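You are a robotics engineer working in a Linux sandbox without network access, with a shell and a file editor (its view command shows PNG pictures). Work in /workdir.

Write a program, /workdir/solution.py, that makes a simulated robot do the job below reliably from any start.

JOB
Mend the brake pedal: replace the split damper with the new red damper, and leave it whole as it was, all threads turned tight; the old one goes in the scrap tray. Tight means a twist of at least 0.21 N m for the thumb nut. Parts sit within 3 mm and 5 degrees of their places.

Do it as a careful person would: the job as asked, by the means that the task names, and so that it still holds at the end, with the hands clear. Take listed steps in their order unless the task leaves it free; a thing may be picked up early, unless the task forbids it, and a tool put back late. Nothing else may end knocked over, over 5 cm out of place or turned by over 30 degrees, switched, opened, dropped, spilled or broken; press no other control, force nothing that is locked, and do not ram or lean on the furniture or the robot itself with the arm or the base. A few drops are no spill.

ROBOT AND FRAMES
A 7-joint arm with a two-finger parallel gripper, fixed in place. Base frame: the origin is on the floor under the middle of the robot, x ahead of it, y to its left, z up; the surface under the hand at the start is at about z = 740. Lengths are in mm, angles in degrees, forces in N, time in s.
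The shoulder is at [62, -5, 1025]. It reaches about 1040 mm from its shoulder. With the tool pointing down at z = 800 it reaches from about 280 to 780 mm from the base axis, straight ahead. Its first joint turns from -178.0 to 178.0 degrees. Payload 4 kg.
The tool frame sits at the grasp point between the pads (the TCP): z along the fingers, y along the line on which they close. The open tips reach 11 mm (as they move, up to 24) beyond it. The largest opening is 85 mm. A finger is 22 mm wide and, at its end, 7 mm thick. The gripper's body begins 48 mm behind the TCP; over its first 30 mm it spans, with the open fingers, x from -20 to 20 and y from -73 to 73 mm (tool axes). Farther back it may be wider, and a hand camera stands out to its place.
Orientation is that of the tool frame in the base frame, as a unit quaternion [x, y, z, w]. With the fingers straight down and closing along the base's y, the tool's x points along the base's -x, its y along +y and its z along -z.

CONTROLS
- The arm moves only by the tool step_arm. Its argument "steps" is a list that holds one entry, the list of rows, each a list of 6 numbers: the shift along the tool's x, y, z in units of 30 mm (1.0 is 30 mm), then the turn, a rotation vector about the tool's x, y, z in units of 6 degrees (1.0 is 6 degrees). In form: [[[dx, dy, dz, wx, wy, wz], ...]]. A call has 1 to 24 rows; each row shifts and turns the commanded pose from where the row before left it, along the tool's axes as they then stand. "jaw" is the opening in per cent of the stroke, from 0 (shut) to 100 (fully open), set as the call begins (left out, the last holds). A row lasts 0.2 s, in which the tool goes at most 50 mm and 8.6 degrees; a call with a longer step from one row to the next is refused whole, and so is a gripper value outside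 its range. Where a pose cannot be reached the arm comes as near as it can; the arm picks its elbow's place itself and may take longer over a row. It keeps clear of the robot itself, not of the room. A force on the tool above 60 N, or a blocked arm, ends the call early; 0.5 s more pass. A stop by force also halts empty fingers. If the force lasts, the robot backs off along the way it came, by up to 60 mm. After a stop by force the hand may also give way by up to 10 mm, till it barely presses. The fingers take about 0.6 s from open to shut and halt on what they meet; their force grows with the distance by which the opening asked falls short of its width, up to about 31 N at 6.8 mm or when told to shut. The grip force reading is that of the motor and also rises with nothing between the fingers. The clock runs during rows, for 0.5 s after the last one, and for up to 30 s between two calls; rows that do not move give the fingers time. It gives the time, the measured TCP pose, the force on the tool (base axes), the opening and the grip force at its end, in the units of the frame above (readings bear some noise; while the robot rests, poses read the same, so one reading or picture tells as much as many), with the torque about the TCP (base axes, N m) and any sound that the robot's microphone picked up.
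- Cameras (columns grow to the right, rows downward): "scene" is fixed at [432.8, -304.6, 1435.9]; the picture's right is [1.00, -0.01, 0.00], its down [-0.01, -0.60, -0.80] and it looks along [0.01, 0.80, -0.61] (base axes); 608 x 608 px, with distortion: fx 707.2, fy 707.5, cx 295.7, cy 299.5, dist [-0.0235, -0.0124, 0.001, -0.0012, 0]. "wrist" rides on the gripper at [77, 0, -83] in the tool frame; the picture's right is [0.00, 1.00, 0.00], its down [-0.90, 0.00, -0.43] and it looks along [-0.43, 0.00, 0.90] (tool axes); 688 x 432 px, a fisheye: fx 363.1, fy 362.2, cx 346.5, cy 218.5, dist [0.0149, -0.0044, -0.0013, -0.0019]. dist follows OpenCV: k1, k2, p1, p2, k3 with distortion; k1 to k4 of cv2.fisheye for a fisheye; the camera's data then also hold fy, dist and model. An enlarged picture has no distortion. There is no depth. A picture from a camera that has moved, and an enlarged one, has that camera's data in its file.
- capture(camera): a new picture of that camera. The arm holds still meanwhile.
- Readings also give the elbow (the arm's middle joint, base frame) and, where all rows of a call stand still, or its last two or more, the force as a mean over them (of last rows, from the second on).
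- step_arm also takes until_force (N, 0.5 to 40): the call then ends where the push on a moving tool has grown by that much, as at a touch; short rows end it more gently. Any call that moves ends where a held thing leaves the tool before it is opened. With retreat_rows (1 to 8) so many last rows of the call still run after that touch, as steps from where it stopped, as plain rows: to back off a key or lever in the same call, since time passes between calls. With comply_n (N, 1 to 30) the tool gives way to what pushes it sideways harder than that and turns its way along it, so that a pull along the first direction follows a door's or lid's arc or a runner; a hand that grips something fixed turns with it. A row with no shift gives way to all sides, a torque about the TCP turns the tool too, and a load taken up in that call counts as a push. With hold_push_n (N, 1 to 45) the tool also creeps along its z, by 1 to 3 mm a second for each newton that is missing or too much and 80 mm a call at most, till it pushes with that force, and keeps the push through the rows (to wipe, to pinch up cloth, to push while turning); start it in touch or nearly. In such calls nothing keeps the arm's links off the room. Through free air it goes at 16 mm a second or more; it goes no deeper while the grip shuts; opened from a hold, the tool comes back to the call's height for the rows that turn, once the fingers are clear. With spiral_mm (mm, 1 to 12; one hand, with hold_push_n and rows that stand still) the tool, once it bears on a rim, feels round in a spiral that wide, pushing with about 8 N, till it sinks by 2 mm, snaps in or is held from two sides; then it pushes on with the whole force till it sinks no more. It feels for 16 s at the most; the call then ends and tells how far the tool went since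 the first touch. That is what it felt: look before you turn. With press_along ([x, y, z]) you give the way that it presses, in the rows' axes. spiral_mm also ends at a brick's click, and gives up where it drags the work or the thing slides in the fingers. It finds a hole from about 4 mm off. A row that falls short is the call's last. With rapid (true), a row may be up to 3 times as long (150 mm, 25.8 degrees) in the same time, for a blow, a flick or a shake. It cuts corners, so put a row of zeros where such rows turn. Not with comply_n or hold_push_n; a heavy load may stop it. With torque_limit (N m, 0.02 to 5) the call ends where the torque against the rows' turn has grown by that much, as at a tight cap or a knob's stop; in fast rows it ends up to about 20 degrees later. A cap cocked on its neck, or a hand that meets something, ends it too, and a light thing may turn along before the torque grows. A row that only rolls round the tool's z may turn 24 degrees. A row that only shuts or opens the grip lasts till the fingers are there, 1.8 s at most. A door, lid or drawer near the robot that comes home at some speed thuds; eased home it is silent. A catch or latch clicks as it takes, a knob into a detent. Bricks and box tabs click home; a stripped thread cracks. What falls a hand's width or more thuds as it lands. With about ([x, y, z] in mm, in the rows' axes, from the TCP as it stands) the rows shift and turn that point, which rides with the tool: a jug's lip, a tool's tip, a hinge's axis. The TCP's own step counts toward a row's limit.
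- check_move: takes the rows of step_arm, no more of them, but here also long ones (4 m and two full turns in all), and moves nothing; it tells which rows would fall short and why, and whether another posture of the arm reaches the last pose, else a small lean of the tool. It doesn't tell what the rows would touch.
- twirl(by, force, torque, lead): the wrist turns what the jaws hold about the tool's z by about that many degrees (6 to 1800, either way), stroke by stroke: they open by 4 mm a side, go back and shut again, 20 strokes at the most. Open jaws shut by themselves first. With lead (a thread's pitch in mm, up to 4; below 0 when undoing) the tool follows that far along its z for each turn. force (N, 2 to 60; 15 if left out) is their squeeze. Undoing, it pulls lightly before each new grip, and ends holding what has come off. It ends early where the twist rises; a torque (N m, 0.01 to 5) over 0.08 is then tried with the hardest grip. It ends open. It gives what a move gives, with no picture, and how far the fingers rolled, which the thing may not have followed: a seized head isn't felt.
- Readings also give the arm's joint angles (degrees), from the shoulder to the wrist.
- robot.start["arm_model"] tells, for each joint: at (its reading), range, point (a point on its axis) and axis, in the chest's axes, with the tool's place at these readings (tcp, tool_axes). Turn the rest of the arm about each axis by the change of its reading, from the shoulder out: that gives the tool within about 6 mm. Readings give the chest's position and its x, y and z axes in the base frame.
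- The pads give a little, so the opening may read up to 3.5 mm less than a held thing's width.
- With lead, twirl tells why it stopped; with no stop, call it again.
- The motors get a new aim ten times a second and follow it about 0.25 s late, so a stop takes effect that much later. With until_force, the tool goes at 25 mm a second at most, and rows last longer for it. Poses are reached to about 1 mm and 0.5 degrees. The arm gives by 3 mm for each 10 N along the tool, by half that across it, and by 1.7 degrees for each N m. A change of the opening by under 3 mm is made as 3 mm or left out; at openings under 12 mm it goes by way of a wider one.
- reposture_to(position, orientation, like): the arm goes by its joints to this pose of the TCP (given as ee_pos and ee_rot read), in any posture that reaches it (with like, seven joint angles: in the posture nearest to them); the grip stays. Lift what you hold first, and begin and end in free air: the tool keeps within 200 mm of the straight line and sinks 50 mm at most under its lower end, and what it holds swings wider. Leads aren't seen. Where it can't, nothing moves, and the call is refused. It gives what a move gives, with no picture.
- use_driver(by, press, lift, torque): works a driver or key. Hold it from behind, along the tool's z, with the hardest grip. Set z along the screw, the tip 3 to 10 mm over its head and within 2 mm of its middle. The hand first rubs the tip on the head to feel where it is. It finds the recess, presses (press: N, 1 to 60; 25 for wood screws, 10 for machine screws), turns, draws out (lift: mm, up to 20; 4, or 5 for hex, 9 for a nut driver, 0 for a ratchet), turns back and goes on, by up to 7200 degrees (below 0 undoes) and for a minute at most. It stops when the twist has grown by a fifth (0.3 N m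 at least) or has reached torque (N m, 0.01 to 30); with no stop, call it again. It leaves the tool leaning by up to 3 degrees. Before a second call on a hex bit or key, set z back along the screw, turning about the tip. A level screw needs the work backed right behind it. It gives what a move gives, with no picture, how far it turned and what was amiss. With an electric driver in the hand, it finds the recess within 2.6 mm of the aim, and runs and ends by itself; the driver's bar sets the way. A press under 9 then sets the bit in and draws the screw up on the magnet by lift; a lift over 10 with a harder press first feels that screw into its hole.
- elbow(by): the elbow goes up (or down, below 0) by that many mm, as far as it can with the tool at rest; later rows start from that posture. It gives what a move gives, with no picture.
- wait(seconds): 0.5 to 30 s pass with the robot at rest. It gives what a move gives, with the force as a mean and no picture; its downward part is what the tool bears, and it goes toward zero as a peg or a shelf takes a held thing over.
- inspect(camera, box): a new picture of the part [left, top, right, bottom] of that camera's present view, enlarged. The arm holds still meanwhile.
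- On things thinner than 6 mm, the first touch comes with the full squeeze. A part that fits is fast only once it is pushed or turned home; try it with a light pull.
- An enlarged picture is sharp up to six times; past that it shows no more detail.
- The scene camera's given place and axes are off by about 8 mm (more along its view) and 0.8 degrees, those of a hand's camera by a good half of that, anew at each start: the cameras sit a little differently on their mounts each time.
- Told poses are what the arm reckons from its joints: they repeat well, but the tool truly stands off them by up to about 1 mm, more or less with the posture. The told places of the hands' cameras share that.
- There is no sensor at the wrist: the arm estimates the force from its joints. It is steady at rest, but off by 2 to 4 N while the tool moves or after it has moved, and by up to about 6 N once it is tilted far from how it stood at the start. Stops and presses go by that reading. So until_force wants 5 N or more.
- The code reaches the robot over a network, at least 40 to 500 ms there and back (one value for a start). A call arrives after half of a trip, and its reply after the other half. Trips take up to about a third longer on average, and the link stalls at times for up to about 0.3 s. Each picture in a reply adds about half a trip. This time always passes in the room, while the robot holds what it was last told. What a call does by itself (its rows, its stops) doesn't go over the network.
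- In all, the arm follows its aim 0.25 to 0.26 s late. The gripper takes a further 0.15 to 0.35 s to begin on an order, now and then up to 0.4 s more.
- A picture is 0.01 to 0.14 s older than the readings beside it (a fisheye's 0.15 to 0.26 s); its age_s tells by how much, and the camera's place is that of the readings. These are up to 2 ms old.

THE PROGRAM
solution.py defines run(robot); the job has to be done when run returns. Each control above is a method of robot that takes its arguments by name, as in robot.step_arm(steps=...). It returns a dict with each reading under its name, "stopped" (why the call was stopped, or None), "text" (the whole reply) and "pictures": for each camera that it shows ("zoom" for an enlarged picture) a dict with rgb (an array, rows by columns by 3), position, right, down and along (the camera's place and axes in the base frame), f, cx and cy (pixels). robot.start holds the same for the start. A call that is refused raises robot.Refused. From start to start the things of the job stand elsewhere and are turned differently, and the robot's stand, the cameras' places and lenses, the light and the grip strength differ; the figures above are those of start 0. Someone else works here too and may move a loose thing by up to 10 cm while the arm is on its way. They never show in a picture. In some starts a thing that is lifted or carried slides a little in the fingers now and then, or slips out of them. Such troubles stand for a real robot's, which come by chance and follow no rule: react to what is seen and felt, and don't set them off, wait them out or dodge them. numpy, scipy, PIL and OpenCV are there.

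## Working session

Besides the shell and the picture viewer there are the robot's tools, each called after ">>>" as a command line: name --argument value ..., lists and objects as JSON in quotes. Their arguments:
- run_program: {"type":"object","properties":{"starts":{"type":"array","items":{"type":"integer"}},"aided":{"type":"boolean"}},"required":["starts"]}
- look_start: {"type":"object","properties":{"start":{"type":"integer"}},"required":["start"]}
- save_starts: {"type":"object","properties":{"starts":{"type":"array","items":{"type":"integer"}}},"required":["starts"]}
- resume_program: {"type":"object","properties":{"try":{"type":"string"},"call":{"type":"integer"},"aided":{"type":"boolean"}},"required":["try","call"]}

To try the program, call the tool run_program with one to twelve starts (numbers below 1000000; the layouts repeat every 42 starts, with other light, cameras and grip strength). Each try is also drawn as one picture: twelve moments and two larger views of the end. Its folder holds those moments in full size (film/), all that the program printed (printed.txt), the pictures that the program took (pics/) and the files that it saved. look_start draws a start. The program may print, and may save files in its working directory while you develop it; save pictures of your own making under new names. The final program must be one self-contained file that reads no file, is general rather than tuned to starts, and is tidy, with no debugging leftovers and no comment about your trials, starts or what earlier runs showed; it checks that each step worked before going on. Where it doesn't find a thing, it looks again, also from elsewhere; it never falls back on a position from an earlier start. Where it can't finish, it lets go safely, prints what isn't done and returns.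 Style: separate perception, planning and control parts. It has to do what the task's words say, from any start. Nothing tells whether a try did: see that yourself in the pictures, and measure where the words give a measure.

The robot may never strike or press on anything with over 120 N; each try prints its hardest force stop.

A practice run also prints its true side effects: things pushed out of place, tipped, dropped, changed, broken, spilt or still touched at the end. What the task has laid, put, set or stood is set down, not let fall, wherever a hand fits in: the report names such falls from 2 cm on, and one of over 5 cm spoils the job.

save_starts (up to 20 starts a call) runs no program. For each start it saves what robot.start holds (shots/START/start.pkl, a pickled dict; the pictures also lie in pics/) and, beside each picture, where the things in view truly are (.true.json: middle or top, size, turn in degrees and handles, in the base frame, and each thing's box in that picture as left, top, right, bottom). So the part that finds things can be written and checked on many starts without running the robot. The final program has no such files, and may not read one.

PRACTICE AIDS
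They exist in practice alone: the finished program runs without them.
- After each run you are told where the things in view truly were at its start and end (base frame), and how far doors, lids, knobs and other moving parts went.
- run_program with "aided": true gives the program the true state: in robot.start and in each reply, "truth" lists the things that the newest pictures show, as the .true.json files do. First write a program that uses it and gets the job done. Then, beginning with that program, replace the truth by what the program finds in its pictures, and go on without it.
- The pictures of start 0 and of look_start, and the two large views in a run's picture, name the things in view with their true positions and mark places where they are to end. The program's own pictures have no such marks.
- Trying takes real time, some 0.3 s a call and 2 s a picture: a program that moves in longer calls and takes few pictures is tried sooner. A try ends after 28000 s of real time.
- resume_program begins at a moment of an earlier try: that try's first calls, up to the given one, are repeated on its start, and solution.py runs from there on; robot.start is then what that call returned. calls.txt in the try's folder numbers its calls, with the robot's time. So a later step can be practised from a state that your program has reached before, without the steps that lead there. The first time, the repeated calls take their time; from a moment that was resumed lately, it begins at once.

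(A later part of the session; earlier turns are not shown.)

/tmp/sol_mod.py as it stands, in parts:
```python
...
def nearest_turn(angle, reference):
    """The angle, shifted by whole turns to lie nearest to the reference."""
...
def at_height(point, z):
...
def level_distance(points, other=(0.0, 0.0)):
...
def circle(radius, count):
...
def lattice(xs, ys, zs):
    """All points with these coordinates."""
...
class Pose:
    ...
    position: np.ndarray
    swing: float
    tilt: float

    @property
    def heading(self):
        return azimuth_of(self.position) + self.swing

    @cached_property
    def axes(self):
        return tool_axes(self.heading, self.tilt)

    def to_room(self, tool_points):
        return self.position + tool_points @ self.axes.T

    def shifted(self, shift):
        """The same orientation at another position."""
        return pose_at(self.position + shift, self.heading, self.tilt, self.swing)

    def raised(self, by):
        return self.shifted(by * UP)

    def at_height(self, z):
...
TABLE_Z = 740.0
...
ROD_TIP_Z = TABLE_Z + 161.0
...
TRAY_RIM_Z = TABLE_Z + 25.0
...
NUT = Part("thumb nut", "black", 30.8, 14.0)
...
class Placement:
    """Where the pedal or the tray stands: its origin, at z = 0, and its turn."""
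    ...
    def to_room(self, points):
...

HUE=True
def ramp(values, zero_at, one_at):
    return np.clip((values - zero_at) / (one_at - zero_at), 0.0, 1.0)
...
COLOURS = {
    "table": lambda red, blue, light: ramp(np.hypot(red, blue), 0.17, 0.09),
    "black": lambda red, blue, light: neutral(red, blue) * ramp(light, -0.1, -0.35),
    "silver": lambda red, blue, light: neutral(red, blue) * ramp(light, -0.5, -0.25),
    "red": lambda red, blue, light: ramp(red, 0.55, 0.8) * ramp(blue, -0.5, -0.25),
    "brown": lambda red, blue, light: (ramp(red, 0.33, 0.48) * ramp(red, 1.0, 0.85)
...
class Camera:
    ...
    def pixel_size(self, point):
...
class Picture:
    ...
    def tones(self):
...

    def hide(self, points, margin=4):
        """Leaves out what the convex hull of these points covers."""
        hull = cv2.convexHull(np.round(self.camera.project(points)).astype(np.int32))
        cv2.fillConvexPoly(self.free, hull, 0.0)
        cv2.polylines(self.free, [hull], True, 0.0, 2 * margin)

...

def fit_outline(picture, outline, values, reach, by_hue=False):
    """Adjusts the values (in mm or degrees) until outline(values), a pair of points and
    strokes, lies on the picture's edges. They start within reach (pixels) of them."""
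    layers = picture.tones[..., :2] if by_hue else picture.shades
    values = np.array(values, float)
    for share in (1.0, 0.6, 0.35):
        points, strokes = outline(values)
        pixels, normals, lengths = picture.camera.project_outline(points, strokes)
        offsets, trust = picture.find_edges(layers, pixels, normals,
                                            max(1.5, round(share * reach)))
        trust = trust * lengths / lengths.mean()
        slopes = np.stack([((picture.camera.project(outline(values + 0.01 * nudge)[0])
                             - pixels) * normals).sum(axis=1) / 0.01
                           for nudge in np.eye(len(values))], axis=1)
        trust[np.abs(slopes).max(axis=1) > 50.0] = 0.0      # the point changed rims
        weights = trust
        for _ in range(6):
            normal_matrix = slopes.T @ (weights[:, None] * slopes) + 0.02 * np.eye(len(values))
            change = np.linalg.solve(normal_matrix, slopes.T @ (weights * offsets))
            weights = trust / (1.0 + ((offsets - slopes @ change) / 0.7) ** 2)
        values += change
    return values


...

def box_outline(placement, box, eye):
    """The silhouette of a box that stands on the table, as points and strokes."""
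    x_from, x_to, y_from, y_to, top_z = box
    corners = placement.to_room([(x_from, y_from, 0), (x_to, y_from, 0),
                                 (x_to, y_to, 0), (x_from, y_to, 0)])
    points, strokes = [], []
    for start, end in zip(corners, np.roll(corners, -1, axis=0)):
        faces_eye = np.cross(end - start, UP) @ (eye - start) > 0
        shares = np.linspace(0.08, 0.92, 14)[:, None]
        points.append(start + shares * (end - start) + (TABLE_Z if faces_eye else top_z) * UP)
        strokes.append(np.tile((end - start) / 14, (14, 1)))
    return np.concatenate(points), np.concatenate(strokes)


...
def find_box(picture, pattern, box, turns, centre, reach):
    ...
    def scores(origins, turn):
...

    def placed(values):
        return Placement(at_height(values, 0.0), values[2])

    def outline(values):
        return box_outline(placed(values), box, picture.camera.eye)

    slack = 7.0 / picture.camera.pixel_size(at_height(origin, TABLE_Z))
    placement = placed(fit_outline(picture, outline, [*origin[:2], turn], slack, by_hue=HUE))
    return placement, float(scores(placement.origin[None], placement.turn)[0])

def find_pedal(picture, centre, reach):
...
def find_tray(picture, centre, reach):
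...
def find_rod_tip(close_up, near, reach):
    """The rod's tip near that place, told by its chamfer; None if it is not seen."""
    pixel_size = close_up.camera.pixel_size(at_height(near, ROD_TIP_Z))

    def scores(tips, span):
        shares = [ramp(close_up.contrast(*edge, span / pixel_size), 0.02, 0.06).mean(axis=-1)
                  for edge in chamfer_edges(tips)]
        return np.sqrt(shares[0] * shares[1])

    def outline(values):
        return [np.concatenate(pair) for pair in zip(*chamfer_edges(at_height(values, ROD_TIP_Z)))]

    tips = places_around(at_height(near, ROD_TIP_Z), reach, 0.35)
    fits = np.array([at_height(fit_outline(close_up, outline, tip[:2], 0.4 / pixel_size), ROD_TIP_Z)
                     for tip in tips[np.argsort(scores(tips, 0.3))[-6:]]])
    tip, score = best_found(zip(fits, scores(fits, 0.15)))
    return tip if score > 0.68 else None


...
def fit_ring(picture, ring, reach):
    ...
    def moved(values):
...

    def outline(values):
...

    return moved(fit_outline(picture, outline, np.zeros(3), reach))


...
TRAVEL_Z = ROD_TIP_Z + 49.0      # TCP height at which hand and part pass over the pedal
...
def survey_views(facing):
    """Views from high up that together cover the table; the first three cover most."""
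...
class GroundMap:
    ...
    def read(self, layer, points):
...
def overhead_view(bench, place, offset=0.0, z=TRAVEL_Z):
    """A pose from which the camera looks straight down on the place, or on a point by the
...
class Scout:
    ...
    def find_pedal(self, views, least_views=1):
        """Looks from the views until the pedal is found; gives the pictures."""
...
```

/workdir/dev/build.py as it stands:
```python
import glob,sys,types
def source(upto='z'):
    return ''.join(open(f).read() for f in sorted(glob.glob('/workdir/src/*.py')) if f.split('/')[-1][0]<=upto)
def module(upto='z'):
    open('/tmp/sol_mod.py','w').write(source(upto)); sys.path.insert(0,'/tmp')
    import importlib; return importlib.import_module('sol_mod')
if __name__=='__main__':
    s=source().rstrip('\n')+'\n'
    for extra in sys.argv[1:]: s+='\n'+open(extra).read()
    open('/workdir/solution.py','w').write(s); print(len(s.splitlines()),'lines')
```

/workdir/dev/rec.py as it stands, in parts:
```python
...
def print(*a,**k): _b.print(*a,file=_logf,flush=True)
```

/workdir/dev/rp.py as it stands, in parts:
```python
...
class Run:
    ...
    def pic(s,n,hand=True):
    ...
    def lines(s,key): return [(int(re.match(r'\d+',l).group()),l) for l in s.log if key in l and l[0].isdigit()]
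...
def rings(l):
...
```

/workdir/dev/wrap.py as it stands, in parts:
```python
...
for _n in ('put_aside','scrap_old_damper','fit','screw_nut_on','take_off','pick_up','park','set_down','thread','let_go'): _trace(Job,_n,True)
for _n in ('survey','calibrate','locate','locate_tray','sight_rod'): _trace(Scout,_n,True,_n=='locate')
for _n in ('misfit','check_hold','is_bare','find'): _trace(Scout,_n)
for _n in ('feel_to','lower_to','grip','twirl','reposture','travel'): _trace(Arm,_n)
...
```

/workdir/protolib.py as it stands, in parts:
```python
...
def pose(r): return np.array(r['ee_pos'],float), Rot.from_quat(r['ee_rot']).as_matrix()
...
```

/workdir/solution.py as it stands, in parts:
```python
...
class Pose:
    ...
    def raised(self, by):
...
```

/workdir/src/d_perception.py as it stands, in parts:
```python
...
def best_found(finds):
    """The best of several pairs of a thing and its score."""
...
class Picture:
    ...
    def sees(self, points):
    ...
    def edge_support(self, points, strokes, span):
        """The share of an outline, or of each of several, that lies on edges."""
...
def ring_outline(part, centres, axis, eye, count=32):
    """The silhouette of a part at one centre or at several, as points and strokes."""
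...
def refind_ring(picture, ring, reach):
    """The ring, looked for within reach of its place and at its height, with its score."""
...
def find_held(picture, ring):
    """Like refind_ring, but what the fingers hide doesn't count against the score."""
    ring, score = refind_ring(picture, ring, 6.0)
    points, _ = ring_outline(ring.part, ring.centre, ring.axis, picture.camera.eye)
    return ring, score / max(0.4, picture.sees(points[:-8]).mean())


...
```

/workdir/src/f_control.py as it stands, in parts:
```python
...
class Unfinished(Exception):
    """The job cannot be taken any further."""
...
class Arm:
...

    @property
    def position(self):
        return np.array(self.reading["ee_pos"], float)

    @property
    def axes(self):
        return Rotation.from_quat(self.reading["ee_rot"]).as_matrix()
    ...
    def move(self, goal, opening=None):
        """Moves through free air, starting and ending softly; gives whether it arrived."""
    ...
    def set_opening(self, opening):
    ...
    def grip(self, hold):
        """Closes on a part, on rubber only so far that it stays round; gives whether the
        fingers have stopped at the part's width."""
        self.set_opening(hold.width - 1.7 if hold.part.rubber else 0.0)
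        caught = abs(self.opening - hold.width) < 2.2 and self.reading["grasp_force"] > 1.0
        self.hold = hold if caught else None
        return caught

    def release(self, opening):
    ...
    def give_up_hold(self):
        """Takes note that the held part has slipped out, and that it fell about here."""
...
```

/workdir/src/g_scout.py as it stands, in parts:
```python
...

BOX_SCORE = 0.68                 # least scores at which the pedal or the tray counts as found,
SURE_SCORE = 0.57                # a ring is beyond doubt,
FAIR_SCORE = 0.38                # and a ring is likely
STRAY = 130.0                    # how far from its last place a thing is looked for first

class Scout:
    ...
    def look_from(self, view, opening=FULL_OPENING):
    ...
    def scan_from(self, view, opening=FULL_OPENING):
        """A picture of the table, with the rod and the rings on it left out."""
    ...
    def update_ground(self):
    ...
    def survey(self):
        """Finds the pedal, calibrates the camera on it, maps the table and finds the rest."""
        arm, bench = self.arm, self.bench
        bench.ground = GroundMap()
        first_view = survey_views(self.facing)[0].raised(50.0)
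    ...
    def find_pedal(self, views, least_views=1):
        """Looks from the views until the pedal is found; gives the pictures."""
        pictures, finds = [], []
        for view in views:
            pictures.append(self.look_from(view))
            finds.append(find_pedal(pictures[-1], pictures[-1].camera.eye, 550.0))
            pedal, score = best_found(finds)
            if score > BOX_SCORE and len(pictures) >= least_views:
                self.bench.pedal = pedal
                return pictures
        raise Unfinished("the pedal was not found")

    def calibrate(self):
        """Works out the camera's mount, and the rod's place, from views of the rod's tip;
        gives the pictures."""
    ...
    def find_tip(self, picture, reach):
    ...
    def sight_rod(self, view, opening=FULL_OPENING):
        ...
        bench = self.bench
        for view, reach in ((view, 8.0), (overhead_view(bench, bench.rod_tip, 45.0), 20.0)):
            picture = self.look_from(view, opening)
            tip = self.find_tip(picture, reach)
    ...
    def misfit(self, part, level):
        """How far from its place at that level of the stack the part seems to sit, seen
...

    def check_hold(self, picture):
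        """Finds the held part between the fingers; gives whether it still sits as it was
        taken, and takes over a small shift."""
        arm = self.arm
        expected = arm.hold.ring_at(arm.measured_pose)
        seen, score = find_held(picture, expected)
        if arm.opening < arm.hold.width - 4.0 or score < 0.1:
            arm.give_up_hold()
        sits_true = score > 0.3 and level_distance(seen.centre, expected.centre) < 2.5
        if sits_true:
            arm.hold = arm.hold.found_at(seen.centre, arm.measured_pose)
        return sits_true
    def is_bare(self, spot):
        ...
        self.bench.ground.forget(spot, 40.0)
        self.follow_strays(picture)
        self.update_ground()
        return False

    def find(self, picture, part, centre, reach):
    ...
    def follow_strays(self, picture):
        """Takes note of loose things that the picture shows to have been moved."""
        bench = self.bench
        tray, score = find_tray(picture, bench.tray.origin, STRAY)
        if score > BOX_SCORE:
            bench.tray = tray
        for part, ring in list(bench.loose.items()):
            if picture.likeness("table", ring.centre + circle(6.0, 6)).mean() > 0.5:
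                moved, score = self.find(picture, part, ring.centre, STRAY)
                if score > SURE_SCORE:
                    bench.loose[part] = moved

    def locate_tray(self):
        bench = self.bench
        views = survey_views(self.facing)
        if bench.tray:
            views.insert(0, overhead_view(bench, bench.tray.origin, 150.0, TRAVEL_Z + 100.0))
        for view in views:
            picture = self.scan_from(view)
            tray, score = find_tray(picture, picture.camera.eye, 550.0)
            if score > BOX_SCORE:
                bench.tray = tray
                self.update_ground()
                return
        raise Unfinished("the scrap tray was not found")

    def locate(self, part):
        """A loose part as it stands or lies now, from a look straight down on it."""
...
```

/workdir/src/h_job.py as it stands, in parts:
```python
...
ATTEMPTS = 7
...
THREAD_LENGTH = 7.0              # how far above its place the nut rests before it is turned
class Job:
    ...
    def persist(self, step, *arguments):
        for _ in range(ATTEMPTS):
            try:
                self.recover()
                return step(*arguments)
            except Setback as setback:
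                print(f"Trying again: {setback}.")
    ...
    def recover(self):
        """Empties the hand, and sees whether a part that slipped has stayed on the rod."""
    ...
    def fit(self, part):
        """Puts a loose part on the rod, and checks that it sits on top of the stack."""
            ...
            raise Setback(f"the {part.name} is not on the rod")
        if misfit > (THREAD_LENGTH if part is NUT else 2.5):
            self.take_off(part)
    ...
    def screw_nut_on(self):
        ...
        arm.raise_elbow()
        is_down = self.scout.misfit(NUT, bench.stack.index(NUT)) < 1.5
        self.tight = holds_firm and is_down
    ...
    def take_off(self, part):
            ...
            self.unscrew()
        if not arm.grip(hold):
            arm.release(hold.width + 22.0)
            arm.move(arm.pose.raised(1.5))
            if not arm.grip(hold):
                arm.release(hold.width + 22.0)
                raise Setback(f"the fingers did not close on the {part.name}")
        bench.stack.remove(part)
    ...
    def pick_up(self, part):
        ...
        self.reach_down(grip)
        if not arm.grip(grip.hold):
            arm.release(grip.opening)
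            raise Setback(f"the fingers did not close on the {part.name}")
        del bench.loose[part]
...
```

View /workdir/view/a.png

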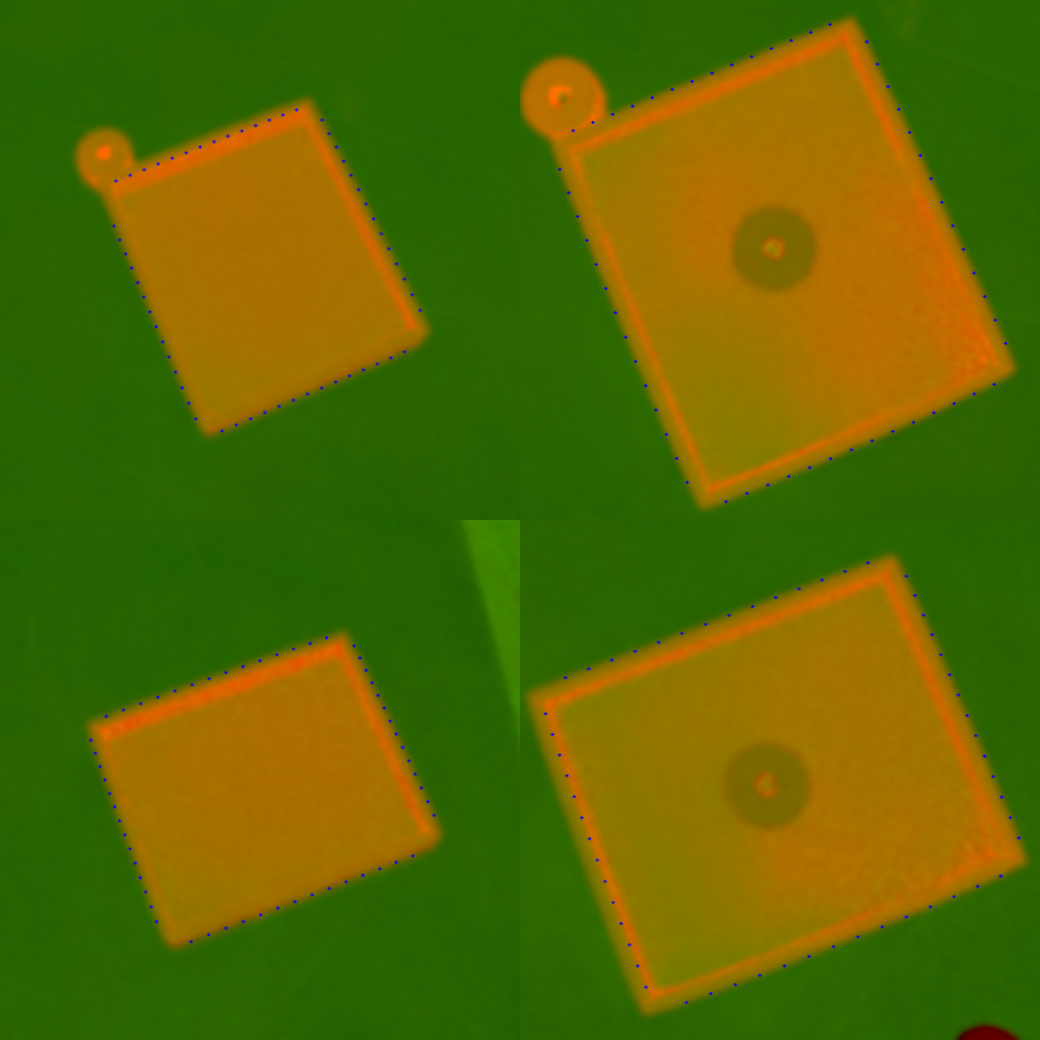

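```bash
cd /workdir && cp /tmp/src_bak/c_models.py src/c_models.py && python - <<'EOF'
p='src/d_perception.py'; s=open(p).read()
s=s.replace('HUE=True\n','')
s=s.replace('''def fit_outline(picture, outline, values, reach, by_hue=False):
    """Adjusts the values (in mm or degrees) until outline(values), a pair of points and
    strokes, lies on the picture's edges. They start within reach (pixels) of them."""
    layers = picture.tones[..., :2] if by_hue else picture.shades
''','''def fit_outline(picture, layers, outline, values, reach):
    """Adjusts the values (in mm or degrees) until outline(values), a pair of points and
    strokes, lies on edges in the picture's layers. It starts within reach (pixels) of them."""
''')
s=s.replace('''    def hide(self, points, margin=4):''','''    @cached_property
    def bare_table(self):
        """A layer whose only edges are those between the table and the things on it."""
        likeness = COLOURS["table"](*np.moveaxis(self.tones, -1, 0))
        return np.dstack([cv2.GaussianBlur(likeness, (0, 0), 1.0)] * 2)

    def hide(self, points, margin=4):''')
s=s.replace('''def box_outline(placement, box, eye):
    """The silhouette of a box that stands on the table, as points and strokes."""
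    x_from, x_to, y_from, y_to, top_z = box
''','''def box_outline(placement, box, margin, eye):
    """The silhouette of a box on the table, grown by the margin, as points and strokes."""
    x_from, x_to, y_from, y_to, top_z = box + margin * np.array([-1, 1, -1, 1, 0])
''')
s=s.replace('''    def placed(values):
        return Placement(at_height(values, 0.0), values[2])

    def outline(values):
        return box_outline(placed(values), box, picture.camera.eye)

    slack = 7.0 / picture.camera.pixel_size(at_height(origin, TABLE_Z))
    placement = placed(fit_outline(picture, outline, [*origin[:2], turn], slack, by_hue=HUE))
''','''    def placed(values):
        return Placement(at_height(values, 0.0), values[2])

    def outline(values):
        return box_outline(placed(values), box, values[3], picture.camera.eye)

    placement = placed(fit_outline(picture, picture.bare_table, outline, [*origin[:2], turn, 0.0],
                                   9.0 / picture.camera.pixel_size(at_height(origin, TABLE_Z))))
''')
s=s.replace('''    fits = np.array([at_height(fit_outline(close_up, outline, tip[:2], 0.4 / pixel_size), ROD_TIP_Z)
                     for tip in tips[np.argsort(scores(tips, 0.3))[-6:]]])
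''','''    fits = [fit_outline(close_up, close_up.shades, outline, tip[:2], 0.4 / pixel_size)
            for tip in tips[np.argsort(scores(tips, 0.3))[-6:]]]
    fits = np.array([at_height(fit, ROD_TIP_Z) for fit in fits])
''')
s=s.replace('''    return moved(fit_outline(picture, outline, np.zeros(3), reach))''','''    return moved(fit_outline(picture, picture.shades, outline, np.zeros(3), reach))''')
open(p,'w').write(s)
EOF
cat > /tmp/t_tray.py <<'EOF'
import sys; sys.path.insert(0,'dev')
from rp import *; from sol_mod import *
import sol_mod
for d in sorted(glob.glob('runs/015_start*'))+['runs/018_start0','runs/016_start9']:
    R=Run(d); T={t['name']:t for t in R.R[0]['truth'] if 'centre' in t}; tt=[t for t in R.R[0]['truth'] if 'top' in t][0]; rod=np.array(T['thumb nut']['centre'])
    print(d)
    caps=[r['n'] for r in R.R if r['call']=='capture'][:3]
    if '018' in d: caps+=[32,168,176,401]
    if '016' in d: caps+=[29,70,149,157]
    for n in caps:
        P=R.pic(n+1); out=''
        pl,s=find_pedal(P,P.camera.eye,550); tr,s2=find_tray(P,P.camera.eye,550)
        out+=' | '+('ped %.2f %s %.1f'%(s,np.round(pl.origin[:2]-rod[:2],1),nearest_turn(pl.turn-T['brake pedal']['yaw'],0)) if s>.6 else '-')
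        out+='  '+('tray %.2f %s %.1f'%(s2,np.round(tr.origin[:2]-tt['top'][:2],1),(tr.turn-tt['yaw']+90)%180-90) if s2>.6 else '-')
        print(n,out)
EOF
python /tmp/t_tray.py
```

```text
runs/015_start0
2  | ped 0.69 [-45.8  -6.9] -66.2  tray 0.98 [-1.6  2.9] 1.1
4  | ped 0.90 [-3.5  1. ] -0.1  tray 0.98 [-0.2  4.5] 1.2
6  | ped 0.91 [0.2 2.7] -0.1  -
runs/015_start10
2  | ped 0.79 [  0.6 -11.6] -0.4  tray 0.77 [ 2.8 -4.3] -0.2
4  | ped 0.85 [-0.4 -7. ] -0.3  tray 0.98 [ 1.4 -0.1] 0.2
6  | ped 0.85 [-4.8  0.6] -0.3  tray 0.93 [-0.9  6.4] 0.6
runs/015_start13
2  | ped 0.68 [-7.4  4. ] -0.4  tray 0.82 [-5.8 -3.9] 0.0
4  | ped 0.90 [-2.4 -3.6] -0.2  tray 0.96 [-0.8 -6.2] 0.3
6  | ped 0.98 [-6.3  0. ] -0.1  tray 0.72 [ 14.4 -11. ] -89.9
runs/015_start15
2  | -  tray 0.97 [-4.3 -4.9] 0.4
4  | ped 0.82 [-0.9 -3.2] -0.3  tray 1.00 [-2.9 -4.5] 0.2
6  | ped 0.95 [-1.7  2.6] -0.2  tray 0.98 [-4.4  1. ] 0.4
runs/015_start20
2  | ped 0.81 [2.8 0.7] -0.2  tray 1.00 [ 0.8 -1.1] 0.2
4  | ped 0.97 [2.5 3.6] -0.2  tray 1.00 [0.8 3.3] 0.1
6  | ped 0.87 [2.2 0.4] -0.1  -
runs/015_start25
2  | ped 0.89 [ 2.1 -0.5] -0.7  tray 1.00 [-2.  -1.6] -0.5
4  | ped 0.89 [-2.1  3. ] -0.5  tray 1.00 [-7.1  3.5] -0.1
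6  | ped 0.90 [-0.6  4. ] -0.8  -
runs/015_start3
2  | ped 0.69 [-2.7 -4.7] 0.2  tray 0.98 [-3.1 -3.4] -0.2
4  | ped 0.91 [-2.1 -5. ] 0.1  tray 0.63 [-1.6 -2.7] -0.2
6  | ped 0.98 [-7.2 -0.4] 0.3  -
runs/015_start30
2  | ped 0.68 [0.7 2.1] 0.1  -
runs/015_start37
3  | ped 0.86 [6.3 2.6] 0.9  tray 1.00 [ 9.1 -2.2] 1.0
5  | -  tray 0.89 [13.5 -3.1] 1.1
7  | ped 1.00 [ 6.4 -3. ] 1.0  tray 0.87 [11.2 -7.7] 1.0
runs/015_start38
3  | ped 0.75 [-1.5  1. ] 0.3  tray 0.99 [-0.3 -4.2] 0.2
5  | ped 0.94 [ 2.5 -2.7] 0.2  tray 0.98 [ 3.2 -4.7] 0.1
7  | ped 0.91 [-3.2 -2.4] 0.3  -
runs/015_start9
2  | ped 0.74 [ 0.2 13.7] 0.2  tray 0.67 [25.9 54.3] 0.7
4  | ped 0.93 [-2.1 10. ] 0.4  tray 0.98 [-2.4  8.5] 0.6
6  | ped 0.94 [5.9 4.1] 0.3  tray 1.00 [7.  3.1] 0.3
runs/018_start0
4  | ped 0.68 [-0.8  3.1] -0.5  tray 0.98 [1.7 0.9] 0.6
6  | ped 0.88 [0.9 1.4] -0.5  tray 0.88 [-6.6 27.1] 1.0
8  | ped 0.86 [1.5 6.1] -0.3  -
32  | -  tray 0.98 [-0.6  1.3] 0.7
168  | -  tray 0.95 [-0.6  1.4] 0.6
176  | ped 0.78 [-94.6 107. ] 179.8  tray 0.98 [-0.1  0.8] 0.6
401  | -  tray 1.00 [2.4 1.2] -0.6
runs/016_start9
4  | ped 0.85 [-0.7  4.4] -0.2  -
6  | ped 0.95 [-1.4  0.9] -0.1  tray 1.00 [-1.8  0.1] -0.0
8  | ped 0.84 [-2.1  2.2] -0.1  -
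29  | ped 0.80 [-0.3  1.1] -0.1  tray 1.00 [-1.6 -0. ] 0.1
70  | -  tray 0.95 [-0.8  0.3] 0.2
149  | ped 0.81 [0.3 0.5] -0.2  tray 1.00 [-0.7 -0.5] 0.1
157  | ped 0.73 [0.5 0.6] -0.3  tray 0.99 [-0.5 -0.6] 0.0
```

```bash
cd /workdir && grep -n "find_held\|check_hold\|misfit\|twirl" runs/018_start0/log.txt | cut -c1-200; grep -n "find_held\|check_hold" runs/016_start9/log.txt | cut -c1-200; sed -n '1,400p' runs/018_start0/log.txt | grep -n "^[0-9]* *> " | cut -c1-90 | awk 'NR<=70'
```

```text
49:41   twirl -1080.00, 0.60 -> (840.00, ) | pos [441.5, 515.3, 916.5] w 48.1 gf 0.1 F [-1, -1, 1] q [39, 58, -44, 47, 36, 85, 164]
50:42   twirl -1080.00, 0.60 -> (710.00, ) | pos [441.7, 515.3, 919.4] w 48.1 gf 0.1 F [1, -1, 0] q [40, 57, -39, 48, 32, 83, 156]
51:43   twirl -1080.00, 0.60 -> (720.00, it has come off its thread and is still held) | pos [442.3, 514.9, 926.0] w 31.9 gf 31.2 F [-1, 0, -1] q [41, 56, -38, 47, 31, 84, 156]
226:196    find_held  -> (red damper[458.7, 477.5, 932.1], 0.61) 
227:196   check_hold  -> True 
231:200    find_held  -> (red damper[441.8, 514.6, 900.9], 0.61) 
232:200   check_hold  -> True 
239:209  misfit red damper, 0 -> 1.48 
259:222    find_held  -> (lower spacer[457.7, 478.3, 928.9], 0.35) 
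260:222   check_hold  -> True 
269:233  misfit lower spacer, 1 -> 2.42 
289:246    find_held  -> (yellow damper[458.3, 478.0, 932.3], 0.58) 
290:246   check_hold  -> True 
294:250    find_held  -> (yellow damper[442.1, 515.2, 901.2], 0.64) 
295:250   check_hold  -> True 
302:258  misfit yellow damper, 2 -> 1.19 
322:271    find_held  -> (upper spacer[458.3, 477.5, 928.4], 0.33) 
323:271   check_hold  -> True 
332:282  misfit upper spacer, 3 -> 1.69 
360:301    find_held  -> (coil spring[458.1, 478.1, 937.1], 0.52) 
361:301   check_hold  -> True 
370:312  misfit coil spring, 4 -> 0.67 
390:325    find_held  -> (brass collar[458.6, 478.4, 928.9], 0.72) 
391:325   check_hold  -> True 
399:336  misfit brass collar, 5 -> 0.49 
420:349     find_held  -> (thumb nut[457.4, 481.3, 931.2], 0.35) 
421:349    check_hold  -> False 
457:373     find_held  -> (thumb nut[458.4, 477.3, 931.6], 0.66) 
458:373    check_hold  -> True 
466:383   misfit thumb nut, 6 -> 1.79 
472:389  twirl 1080.00, 0.35 -> (950.00, ) | pos [442.3, 514.9, 916.1] w 47.3 gf 0.0 F [0, -1, 0] q [63, 53, 27, 50, -22, 81, -159]
473:390  twirl 1080.00, 0.35 -> (720.00, ) | pos [442.1, 514.5, 913.9] w 46.7 gf 0.1 F [-2, 0, 1] q [62, 53, 25, 50, -21, 80, -160]
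474:391  twirl 1080.00, 0.35 -> (476.00, the twist at the wrist rose to the torque asked for) | pos [441.6, 514.7, 912.9] w 45.5 gf 0.2 F [0, 0, 1] q [54, 52, 3, 50, -4, 78, -62]
475:392  twirl 1080.00, 0.35 -> (22.00, the twist at the wrist rose to the torque asked for) | pos [441.5, 515.6, 912.8] w 47.6 gf 0.0 F [0, 0, 1] q [56, 52, 8, 49, -8, 79, -85]
476:393  twirl 1080.00, 0.35 -> (1.00, the twist at the wrist rose to the torque asked for) | pos [441.6, 515.5, 912.8] w 45.5 gf 0.1 F [-1, 2, 2] q [56, 52, 9, 49, -8, 79, -87]
480:400  misfit thumb nut, 6 -> 0.43 
210:170   check_hold  -> True 
214:174   check_hold  -> True 
240:193   check_hold  -> False 
272:215   check_hold  -> False 
304:237   check_hold  -> False 
336:259   check_hold  -> False 
368:281   check_hold  -> False 
400:303   check_hold  -> False 
432:325   check_hold  -> False 
1:1> survey  t=0
9:9 > calibrate  t=20
31:31 > locate_tray  t=54
37:33 > locate red damper t=61
42:35> put_aside thumb nut t=66
43:35 > take_off thumb nut t=66
44:35  > sight_rod  t=66
54:47 > park  t=298
58:49  > set_down P[341.4, 474.7, 765.2] sw65 t0 t=304
62:55   > locate thumb nut t=320
67:57> put_aside brass collar t=323
68:57 > take_off brass collar t=323
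69:57  > sight_rod  t=323
76:65 > park  t=338
80:67  > set_down P[378.0, 402.5, 766.9] sw65 t40 t=340
85:74   > locate brass collar t=357
90:76> put_aside coil spring t=358
91:76 > take_off coil spring t=358
92:76  > sight_rod  t=358
99:84 > park  t=376
103:86  > set_down P[483.7, 384.8, 769.3] sw65 t40 t=379
107:92   > locate coil spring t=393
112:94> put_aside upper spacer t=395
113:94 > take_off upper spacer t=395
114:94  > sight_rod  t=395
123:105 > park  t=416
127:107  > set_down P[286.0, 507.7, 766.1] sw65 t40 t=418
131:113   > locate upper spacer t=433
136:115> put_aside yellow damper t=435
137:115 > take_off yellow damper t=435
138:115  > sight_rod  t=435
146:124 > park  t=455
150:126  > set_down P[429.0, 328.7, 767.8] sw65 t40 t=458
155:134   > locate yellow damper t=476
160:136> put_aside lower spacer t=478
161:136 > take_off lower spacer t=478
162:136  > sight_rod  t=478
169:144 > park  t=499
173:146  > set_down P[286.8, 428.2, 766.1] sw66 t40 t=502
177:152   > locate lower spacer t=517
182:154> scrap_old_damper  t=518
183:154 > take_off split damper t=518
184:154  > sight_rod  t=518
193:167 > locate_tray  t=545
196:169 > set_down P[601.0, 206.4, 771.8] sw80 t40 t=550
200:175  > locate split damper t=565
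205:177> fit red damper t=567
206:177 > pick_up red damper t=567
207:177  > locate red damper t=567
220:190 > thread  t=598
221:190  > sight_rod  t=598
240:209> fit lower spacer t=637
241:209 > pick_up lower spacer t=637
242:209  > locate lower spacer t=637
254:219 > thread  t=656
255:219  > sight_rod  t=656
270:233> fit yellow damper t=681
271:233 > pick_up yellow damper t=681
272:233  > locate yellow damper t=681
284:243 > thread  t=699
285:243  > sight_rod  t=699
303:258> fit upper spacer t=724
304:258 > pick_up upper spacer t=724
305:258  > locate upper spacer t=724
317:268 > thread  t=743
318:268  > sight_rod  t=743
333:282> fit coil spring t=766
334:282 > pick_up coil spring t=766
335:282  > locate coil spring t=766
355:298 > thread  t=795
```

```bash
cd /workdir && python - <<'EOF'
def sub(p,*pairs):
    s=open(p).read()
    for a,b in pairs:
        assert s.count(a)==1,(p,a)
        s=s.replace(a,b)
    open(p,'w').write(s)
sub('src/d_perception.py',('''    """Like refind_ring, but what the fingers hide doesn't count against the score."""
    ring, score = refind_ring(picture, ring, 6.0)
    points, _ = ring_outline(ring.part, ring.centre, ring.axis, picture.camera.eye)
    return ring, score / max(0.4, picture.sees(points[:-8]).mean())
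''','''    """The ring between the fingers, with the share of its visible outline that lies on
    edges. Its colour is not scored, since a bright ring mirrors the dark hand."""
    ring, _ = refind_ring(picture, ring, 6.0)
    points, strokes = ring_outline(ring.part, ring.centre, ring.axis, picture.camera.eye)
    visible = max(0.4, picture.sees(points[:-8]).mean())
    return ring, picture.edge_support(points, strokes, 1.2) / visible


def colour_share(picture, ring):
    """How much of the ring's top face shows its colour."""
    return picture.likeness(ring.part.colour, ring.top + circle(0.65 * ring.part.radius, 12)).mean()
'''))
sub('src/g_scout.py',('''BOX_SCORE = 0.68                 # least scores at which the pedal or the tray counts as found,
SURE_SCORE = 0.57                # a ring is beyond doubt,
FAIR_SCORE = 0.38                # and a ring is likely
''','''SURE_BOX, FAIR_BOX = 0.82, 0.68      # scores from which a find is beyond doubt, or likely
SURE_RING, FAIR_RING = 0.57, 0.38
'''),
('STRAY = 130.0                    # how far','STRAY = 130.0                        # how far'),
('''        """Looks from the views until the pedal is found; gives the pictures."""
        pictures, finds = [], []
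        for view in views:
            pictures.append(self.look_from(view))
            finds.append(find_pedal(pictures[-1], pictures[-1].camera.eye, 550.0))
            pedal, score = best_found(finds)
            if score > BOX_SCORE and len(pictures) >= least_views:
                self.bench.pedal = pedal
                return pictures
        raise Unfinished("the pedal was not found")
''','''        """Looks from the views until the pedal is found; gives the pictures."""
        pictures, finds = [], []
        for view in views:
            pictures.append(self.look_from(view))
            finds.append(find_pedal(pictures[-1], pictures[-1].camera.eye, 550.0))
            pedal, score = best_found(finds)
            if score > SURE_BOX and len(pictures) >= least_views:
                break
        if score < FAIR_BOX:
            raise Unfinished("the pedal was not found")
        self.bench.pedal = pedal
        return pictures
'''),
('''        for view, reach in ((view, 8.0), (overhead_view(bench, bench.rod_tip, 45.0), 20.0)):
''','''        from_above = overhead_view(bench, bench.rod_tip, 45.0 if self.arm.hold else 0.0)
        for view, reach in ((view, 8.0), (from_above, 20.0)):
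'''),
('''        seen, score = find_held(picture, expected)
        if arm.opening < arm.hold.width - 4.0 or score < 0.1:
            arm.give_up_hold()
        sits_true = score > 0.3 and level_distance(seen.centre, expected.centre) < 2.5
''','''        seen, score = find_held(picture, expected)
        if arm.opening < arm.hold.width - 4.0 or (
                seen.part.rubber and arm.grip_force < 1.5 and colour_share(picture, seen) < 0.15):
            arm.give_up_hold()
        sits_true = score > 0.55 and level_distance(seen.centre, expected.centre) < 2.5
'''),
('''    def check_hold(self, picture):''','''    def nut_is_down(self):
        """Whether the rod's tip shows aslant, which it doesn't while the nut sits high."""
        picture = self.look_from(overhead_view(self.bench, self.bench.rod_tip, 80.0))
        return self.find_tip(picture, 8.0) is not None

    def check_hold(self, picture):'''),
('''        self.follow_strays(picture)
        self.update_ground()
        return False
''','''        self.follow_strays(picture)
        return False
'''),
('''        tray, score = find_tray(picture, bench.tray.origin, STRAY)
        if score > BOX_SCORE:
            bench.tray = tray
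        for part, ring in list(bench.loose.items()):
            if picture.likeness("table", ring.centre + circle(6.0, 6)).mean() > 0.5:
                moved, score = self.find(picture, part, ring.centre, STRAY)
                if score > SURE_SCORE:
                    bench.loose[part] = moved

    def locate_tray(self):
        bench = self.bench
        views = survey_views(self.facing)
        if bench.tray:
            views.insert(0, overhead_view(bench, bench.tray.origin, 150.0, TRAVEL_Z + 100.0))
        for view in views:
            picture = self.scan_from(view)
            tray, score = find_tray(picture, picture.camera.eye, 550.0)
            if score > BOX_SCORE:
                bench.tray = tray
                self.update_ground()
                return
        raise Unfinished("the scrap tray was not found")
''','''        tray_corners = bench.tray.to_room(lattice((-50, 50), (-40, 40), TRAY_RIM_Z - 10.0))
        if picture.likeness("table", tray_corners).max() > 0.8:
            self.locate_tray()
        for part, ring in list(bench.loose.items()):
            if picture.likeness("table", ring.centre + circle(6.0, 6)).mean() > 0.5:
                moved, score = self.find(picture, part, ring.centre, STRAY)
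                if score > SURE_RING:
                    bench.loose[part] = moved
        self.update_ground()

    def locate_tray(self):
        """Finds the tray in a view that is aimed at it, as a part view gives a false fit."""
        bench = self.bench
        searches = iter(survey_views(self.facing))
        tray = bench.tray
        for _ in range(12):
            view = (overhead_view(bench, tray.origin, 150.0, TRAVEL_Z + 100.0) if tray
                    else next(searches, None))
            if view is None:
                break
            picture = self.scan_from(view)
            seen, score = find_tray(picture, picture.camera.eye, 550.0)
            if score > FAIR_BOX and tray and level_distance(seen.origin, tray.origin) < 15.0:
                bench.tray = seen
                self.update_ground()
                return
            tray = seen if score > FAIR_BOX else None
        raise Unfinished("the scrap tray was not found")

    def review(self):
        """Looks afresh at everything loose."""
        self.locate_tray()
        for part in list(self.bench.loose):
            self.locate(part)
'''),
)
s=open('src/g_scout.py').read().replace('SURE_SCORE','SURE_RING').replace('FAIR_SCORE','FAIR_RING'); open('src/g_scout.py','w').write(s)
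s=open('src/h_job.py').read().replace('SURE_SCORE','SURE_RING').replace('FAIR_SCORE','FAIR_RING'); open('src/h_job.py','w').write(s)
sub('src/f_control.py',('''    @property
    def measured_pose(self):''','''    @property
    def grip_force(self):
        return float(self.reading["grasp_force"])

    @property
    def measured_pose(self):'''),('''and self.reading["grasp_force"] > 1.0''','''and self.grip_force > 1.0'''))
sub('src/h_job.py',('''        for _ in range(ATTEMPTS):
            try:
                self.recover()
                return step(*arguments)
''','''        for attempt in range(ATTEMPTS):
            try:
                self.recover()
                if attempt in (2, 4) and self.bench.tray:
                    self.scout.review()
                return step(*arguments)
'''),('(THREAD_LENGTH if part is NUT else 2.5)','(THREAD_LENGTH if part is NUT else 4.0)'),
('is_down = self.scout.misfit(NUT, bench.stack.index(NUT)) < 1.5','is_down = self.scout.nut_is_down()'),
('''        arm, bench = self.arm, self.bench
        self.fit(NUT)''','''        arm = self.arm
        self.fit(NUT)'''))
EOF
cat > /tmp/t_held.py <<'EOF'
import sys; sys.path.insert(0,'dev')
from rp import *; from sol_mod import *
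R=Run('018_start0')
for n,l in R.lines('find_held'):
    ring=rings(l)[0]; P=R.pic(n)
    seen,s=find_held(P,ring); print(n,ring.part.name,seen.centre-ring.centre,'%.2f'%s,'col %.2f'%colour_share(P,seen),R.R[[k for k in range(n) if 'grasp_force' in R.R[k]][-1]]['grasp_force'])
EOF
python /tmp/t_held.py
```

```text
196 red damper [ 0.   -0.02  0.  ] 0.81 col 1.00 3.3
200 red damper [-0.02  0.04  0.  ] 0.78 col 1.00 3.1
222 lower spacer [0.03 0.06 0.  ] 0.72 col 0.60 30.8
246 yellow damper [ 0.02 -0.04  0.  ] 0.78 col 1.00 1.6
250 yellow damper [0.03 0.02 0.  ] 0.81 col 1.00 2.0
271 upper spacer [-0.17  0.22  0.  ] 0.71 col 0.59 30.8
301 coil spring [0.04 0.11 0.  ] 0.73 col 0.15 30.4
325 brass collar [0.03 0.01 0.  ] 0.80 col 1.00 31.1
349 thumb nut [-0.01 -0.03  0.  ] 0.45 col 1.00 30.7
373 thumb nut [0.02 0.02 0.  ] 0.75 col 1.00 30.9
```

```bash
cd /workdir && cat > dev/ed.py <<'EOF'
def sub(p,*pairs):
    p='/workdir/src/'+p; s=open(p).read()
    for a,b in pairs:
        assert s.count(a)==1,(p,s.count(a),a)
        s=s.replace(a,b)
    open(p,'w').write(s)
EOF
python - <<'EOF'
import sys; sys.path.insert(0,'dev')
from ed import sub
sub('f_control.py',('''        self.set_opening(hold.width - 1.7 if hold.part.rubber else 0.0)
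        caught = abs(self.opening - hold.width) < 2.2 and self.grip_force > 1.0
        self.hold = hold if caught else None
        return caught
''','''        for opening in (hold.width - 1.7, hold.width - 2.5) if hold.part.rubber else (0.0,):
            self.set_opening(opening)
            if -3.2 < self.opening - hold.width < 2.2 and self.grip_force > 1.5:
                self.hold = hold
                return True
            self.set_opening(hold.width + 7.0)
        return False
'''))
sub('h_job.py',('''        if not arm.grip(hold):
            arm.release(hold.width + 22.0)
            arm.move(arm.pose.raised(1.5))
            if not arm.grip(hold):
                arm.release(hold.width + 22.0)
                raise''','''        if not arm.grip(hold):
            arm.move(arm.pose.raised(1.5))
            if not arm.grip(hold):
                raise'''),('''        if not arm.grip(grip.hold):
            arm.release(grip.opening)
''','''        if not arm.grip(grip.hold):
'''))
EOF
sed -i "s/for _n in ('misfit','check_hold','is_bare','find')/for _n in ('misfit','check_hold','is_bare','find','nut_is_down')/; s/'locate_tray','sight_rod')/'locate_tray','sight_rod','review')/" dev/wrap.py
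python dev/build.py dev/rec.py dev/wrap.py && python -c "import ast;ast.parse(open('solution.py').read())"
```

```text
1833 lines
```

>>> run_program --starts '[5,20,25,13]' --aided true

```text
start 5: the program ran to its end; ended at 782 s after 302 calls; force stops 0; side effects: none; picture: runs/019_start5/film.png
truly, at the start (base frame, mm): brake pedal middle [155.0, 489.0, 820.0], turned -60.0 degrees; red damper middle [205.0, 350.0, 760.0], turned -61.0 degrees; spacer middle [209.0, 396.0, 810.0], turned -60.0 degrees; yellow damper middle [209.0, 396.0, 825.0], turned -60.0 degrees; spacer middle [209.0, 396.0, 839.0], turned -60.0 degrees; coil spring middle [209.0, 396.0, 860.0], turned -60.0 degrees; brass collar middle [209.0, 396.0, 882.0], turned -60.0 degrees; thumb nut middle [209.0, 396.0, 895.0], turned -60.0 degrees; split damper middle [209.0, 396.0, 796.0], turned -60.0 degrees; scrap tray top [460.0, 332.0, 744.0], turned -45.0 degrees
truly, at the end (base frame, mm): brake pedal middle [156.0, 487.0, 820.0], turned -60.0 degrees; red damper middle [206.0, 348.0, 760.0], turned -61.0 degrees; spacer middle [349.0, 276.0, 744.0], turned -83.0 degrees; yellow damper middle [229.0, 576.0, 750.0], turned -67.0 degrees; spacer middle [370.0, 476.0, 744.0], turned -83.0 degrees; coil spring middle [270.0, 295.0, 756.0], turned -66.0 degrees; brass collar middle [270.0, 496.0, 746.0], turned -73.0 degrees; thumb nut middle [310.0, 436.0, 747.0], turned -84.0 degrees; split damper middle [459.0, 332.0, 754.0], turned -69.0 degrees; scrap tray top [460.0, 332.0, 744.0], turned -45.0 degrees; scrap tray middle [460.0, 332.0, 752.0], turned -45.0 degrees
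Trying again: the red damper slipped out of the fingers.
Trying again: the red damper slipped out of the fingers.
Trying again: the red damper slipped out of the fingers.
Trying again: the red damper slipped out of the fingers.
Trying again: the red damper slipped out of the fingers.
Trying again: the red damper slipped out of the fingers.
Trying again: the red damper slipped out of the fingers.
Stopping: a step failed 7 times.
Not done: the red damper is not on the rod; the lower spacer is not on the rod; the yellow damper is not on the rod; the upper spacer is not on the rod; the coil spring is not on the rod; the brass collar is not on the rod; the thumb nut is not on the rod; the thumb nut has not been tightened.

start 20: the program ran to its end; ended at 1093 s after 389 calls; force stops 0; side effects: none; picture: runs/019_start20/film.png
truly, at the start (base frame, mm): brake pedal middle [290.0, 421.0, 820.0], turned -41.0 degrees; red damper middle [325.0, 390.0, 759.0], turned -43.0 degrees; spacer middle [371.0, 349.0, 810.0], turned -41.0 degrees; yellow damper middle [371.0, 349.0, 825.0], turned -41.0 degrees; spacer middle [371.0, 349.0, 839.0], turned -41.0 degrees; coil spring middle [371.0, 349.0, 860.0], turned -41.0 degrees; brass collar middle [371.0, 349.0, 882.0], turned -41.0 degrees; thumb nut middle [371.0, 349.0, 895.0], turned -41.0 degrees; split damper middle [371.0, 349.0, 796.0], turned -41.0 degrees; scrap tray top [566.0, 368.0, 744.0], turned -45.0 degrees
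truly, at the end (base frame, mm): brake pedal middle [290.0, 421.0, 820.0], turned -41.0 degrees; red damper middle [372.0, 349.0, 796.0], turned 40.0 degrees; spacer middle [372.0, 349.0, 810.0], turned -29.0 degrees; yellow damper middle [372.0, 349.0, 825.0], turned -39.0 degrees; spacer middle [372.0, 349.0, 839.0], turned -35.0 degrees; coil spring middle [371.0, 349.0, 860.0], turned -41.0 degrees; brass collar middle [371.0, 349.0, 882.0], turned -37.0 degrees; thumb nut middle [371.0, 349.0, 895.0], turned -49.0 degrees; split damper middle [565.0, 371.0, 754.0], turned -22.0 degrees; scrap tray top [566.0, 368.0, 744.0], turned -45.0 degrees; scrap tray middle [566.0, 368.0, 752.0], turned -45.0 degrees
Trying again: the red damper has to be stood in the open first.
The brake pedal is mended.

start 25: the program ran to its end; ended at 1889 s after 704 calls; force stops 0; side effects: none; picture: runs/019_start25/film.png
truly, at the start (base frame, mm): brake pedal middle [258.0, 468.0, 820.0], turned -26.0 degrees; red damper middle [350.0, 307.0, 753.0], turned 57.0 degrees; spacer middle [355.0, 421.0, 810.0], turned -26.0 degrees; yellow damper middle [355.0, 421.0, 825.0], turned -26.0 degrees; spacer middle [355.0, 421.0, 839.0], turned -26.0 degrees; coil spring middle [355.0, 421.0, 860.0], turned -26.0 degrees; brass collar middle [355.0, 421.0, 882.0], turned -26.0 degrees; thumb nut middle [355.0, 421.0, 895.0], turned -26.0 degrees; split damper middle [355.0, 421.0, 796.0], turned -26.0 degrees; scrap tray top [566.0, 368.0, 744.0], turned -45.0 degrees; scrap tray middle [566.0, 368.0, 752.0], turned -45.0 degrees
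truly, at the end (base frame, mm): brake pedal middle [258.0, 468.0, 820.0], turned -26.0 degrees; red damper middle [355.0, 421.0, 796.0], turned -48.0 degrees; spacer middle [354.0, 421.0, 810.0], turned -28.0 degrees; yellow damper middle [355.0, 421.0, 825.0], turned -29.0 degrees; spacer middle [520.0, 446.0, 755.0], turned -145.0 degrees; coil spring middle [354.0, 561.0, 756.0], turned -19.0 degrees; brass collar middle [496.0, 281.0, 746.0], turned -47.0 degrees; thumb nut middle [434.0, 321.0, 747.0], turned -43.0 degrees; split damper middle [565.0, 369.0, 754.0], turned -76.0 degrees; scrap tray top [566.0, 368.0, 744.0], turned -45.0 degrees; leaflet middle [580.0, 797.0, 873.0], turned -43.0 degrees; pedal carton middle [290.0, 1110.0, 800.0], turned -44.0 degrees; leaflet middle [758.0, 998.0, 873.0], turned 135.0 degrees
Trying again: the red damper has to be stood in the open first.
Trying again: the fingers did not close on the red damper.
Trying again: the upper spacer did not go down the rod.
Trying again: the upper spacer slipped out of the fingers.
Trying again: there is no way to the upper spacer.
Trying again: there is no way to the upper spacer.
Trying again: there is no way to the upper spacer.
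Trying again: there is no way to the upper spacer.
Trying again: the upper spacer has been moved.
Stopping: a step failed 7 times.
Not done: the upper spacer is not on the rod; the coil spring is not on the rod; the brass collar is not on the rod; the thumb nut is not on the rod; the thumb nut has not been tightened.

start 13: the program ran to its end; ended at 158 s after 56 calls; force stops 0; side effects: none; picture: runs/019_start13/film.png
truly, at the start (base frame, mm): brake pedal middle [302.0, 638.0, 820.0], turned -23.0 degrees; red damper middle [410.0, 275.0, 750.0], turned -47.0 degrees; spacer middle [401.0, 595.0, 810.0], turned -23.0 degrees; yellow damper middle [401.0, 595.0, 825.0], turned -23.0 degrees; spacer middle [401.0, 595.0, 839.0], turned -23.0 degrees; coil spring middle [401.0, 595.0, 860.0], turned -23.0 degrees; brass collar middle [401.0, 595.0, 882.0], turned -23.0 degrees; thumb nut middle [401.0, 595.0, 895.0], turned -23.0 degrees; split damper middle [401.0, 595.0, 796.0], turned -23.0 degrees; scrap tray top [310.0, 330.0, 744.0], turned 156.0 degrees
truly, at the end (base frame, mm): brake pedal middle [302.0, 638.0, 820.0], turned -23.0 degrees; red damper middle [410.0, 275.0, 750.0], turned -47.0 degrees; spacer middle [401.0, 595.0, 810.0], turned -23.0 degrees; yellow damper middle [401.0, 595.0, 825.0], turned -23.0 degrees; spacer middle [401.0, 595.0, 839.0], turned -23.0 degrees; coil spring middle [401.0, 595.0, 860.0], turned -23.0 degrees; brass collar middle [401.0, 595.0, 882.0], turned -23.0 degrees; thumb nut middle [401.0, 595.0, 895.0], turned -23.0 degrees; split damper middle [401.0, 595.0, 796.0], turned -23.0 degrees; scrap tray top [310.0, 330.0, 744.0], turned 156.0 degrees
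Trying again: the arm was held up on its way.
Trying again: the arm was held up on its way.
Trying again: the arm was held up on its way.
Trying again: the arm was held up on its way.
Trying again: the arm was held up on its way.
Trying again: the arm was held up on its way.
Trying again: the arm was held up on its way.
Stopping: a step failed 7 times.
Not done: the split damper is not in the scrap tray; the red damper is not on the rod; the thumb nut has not been tightened.
```

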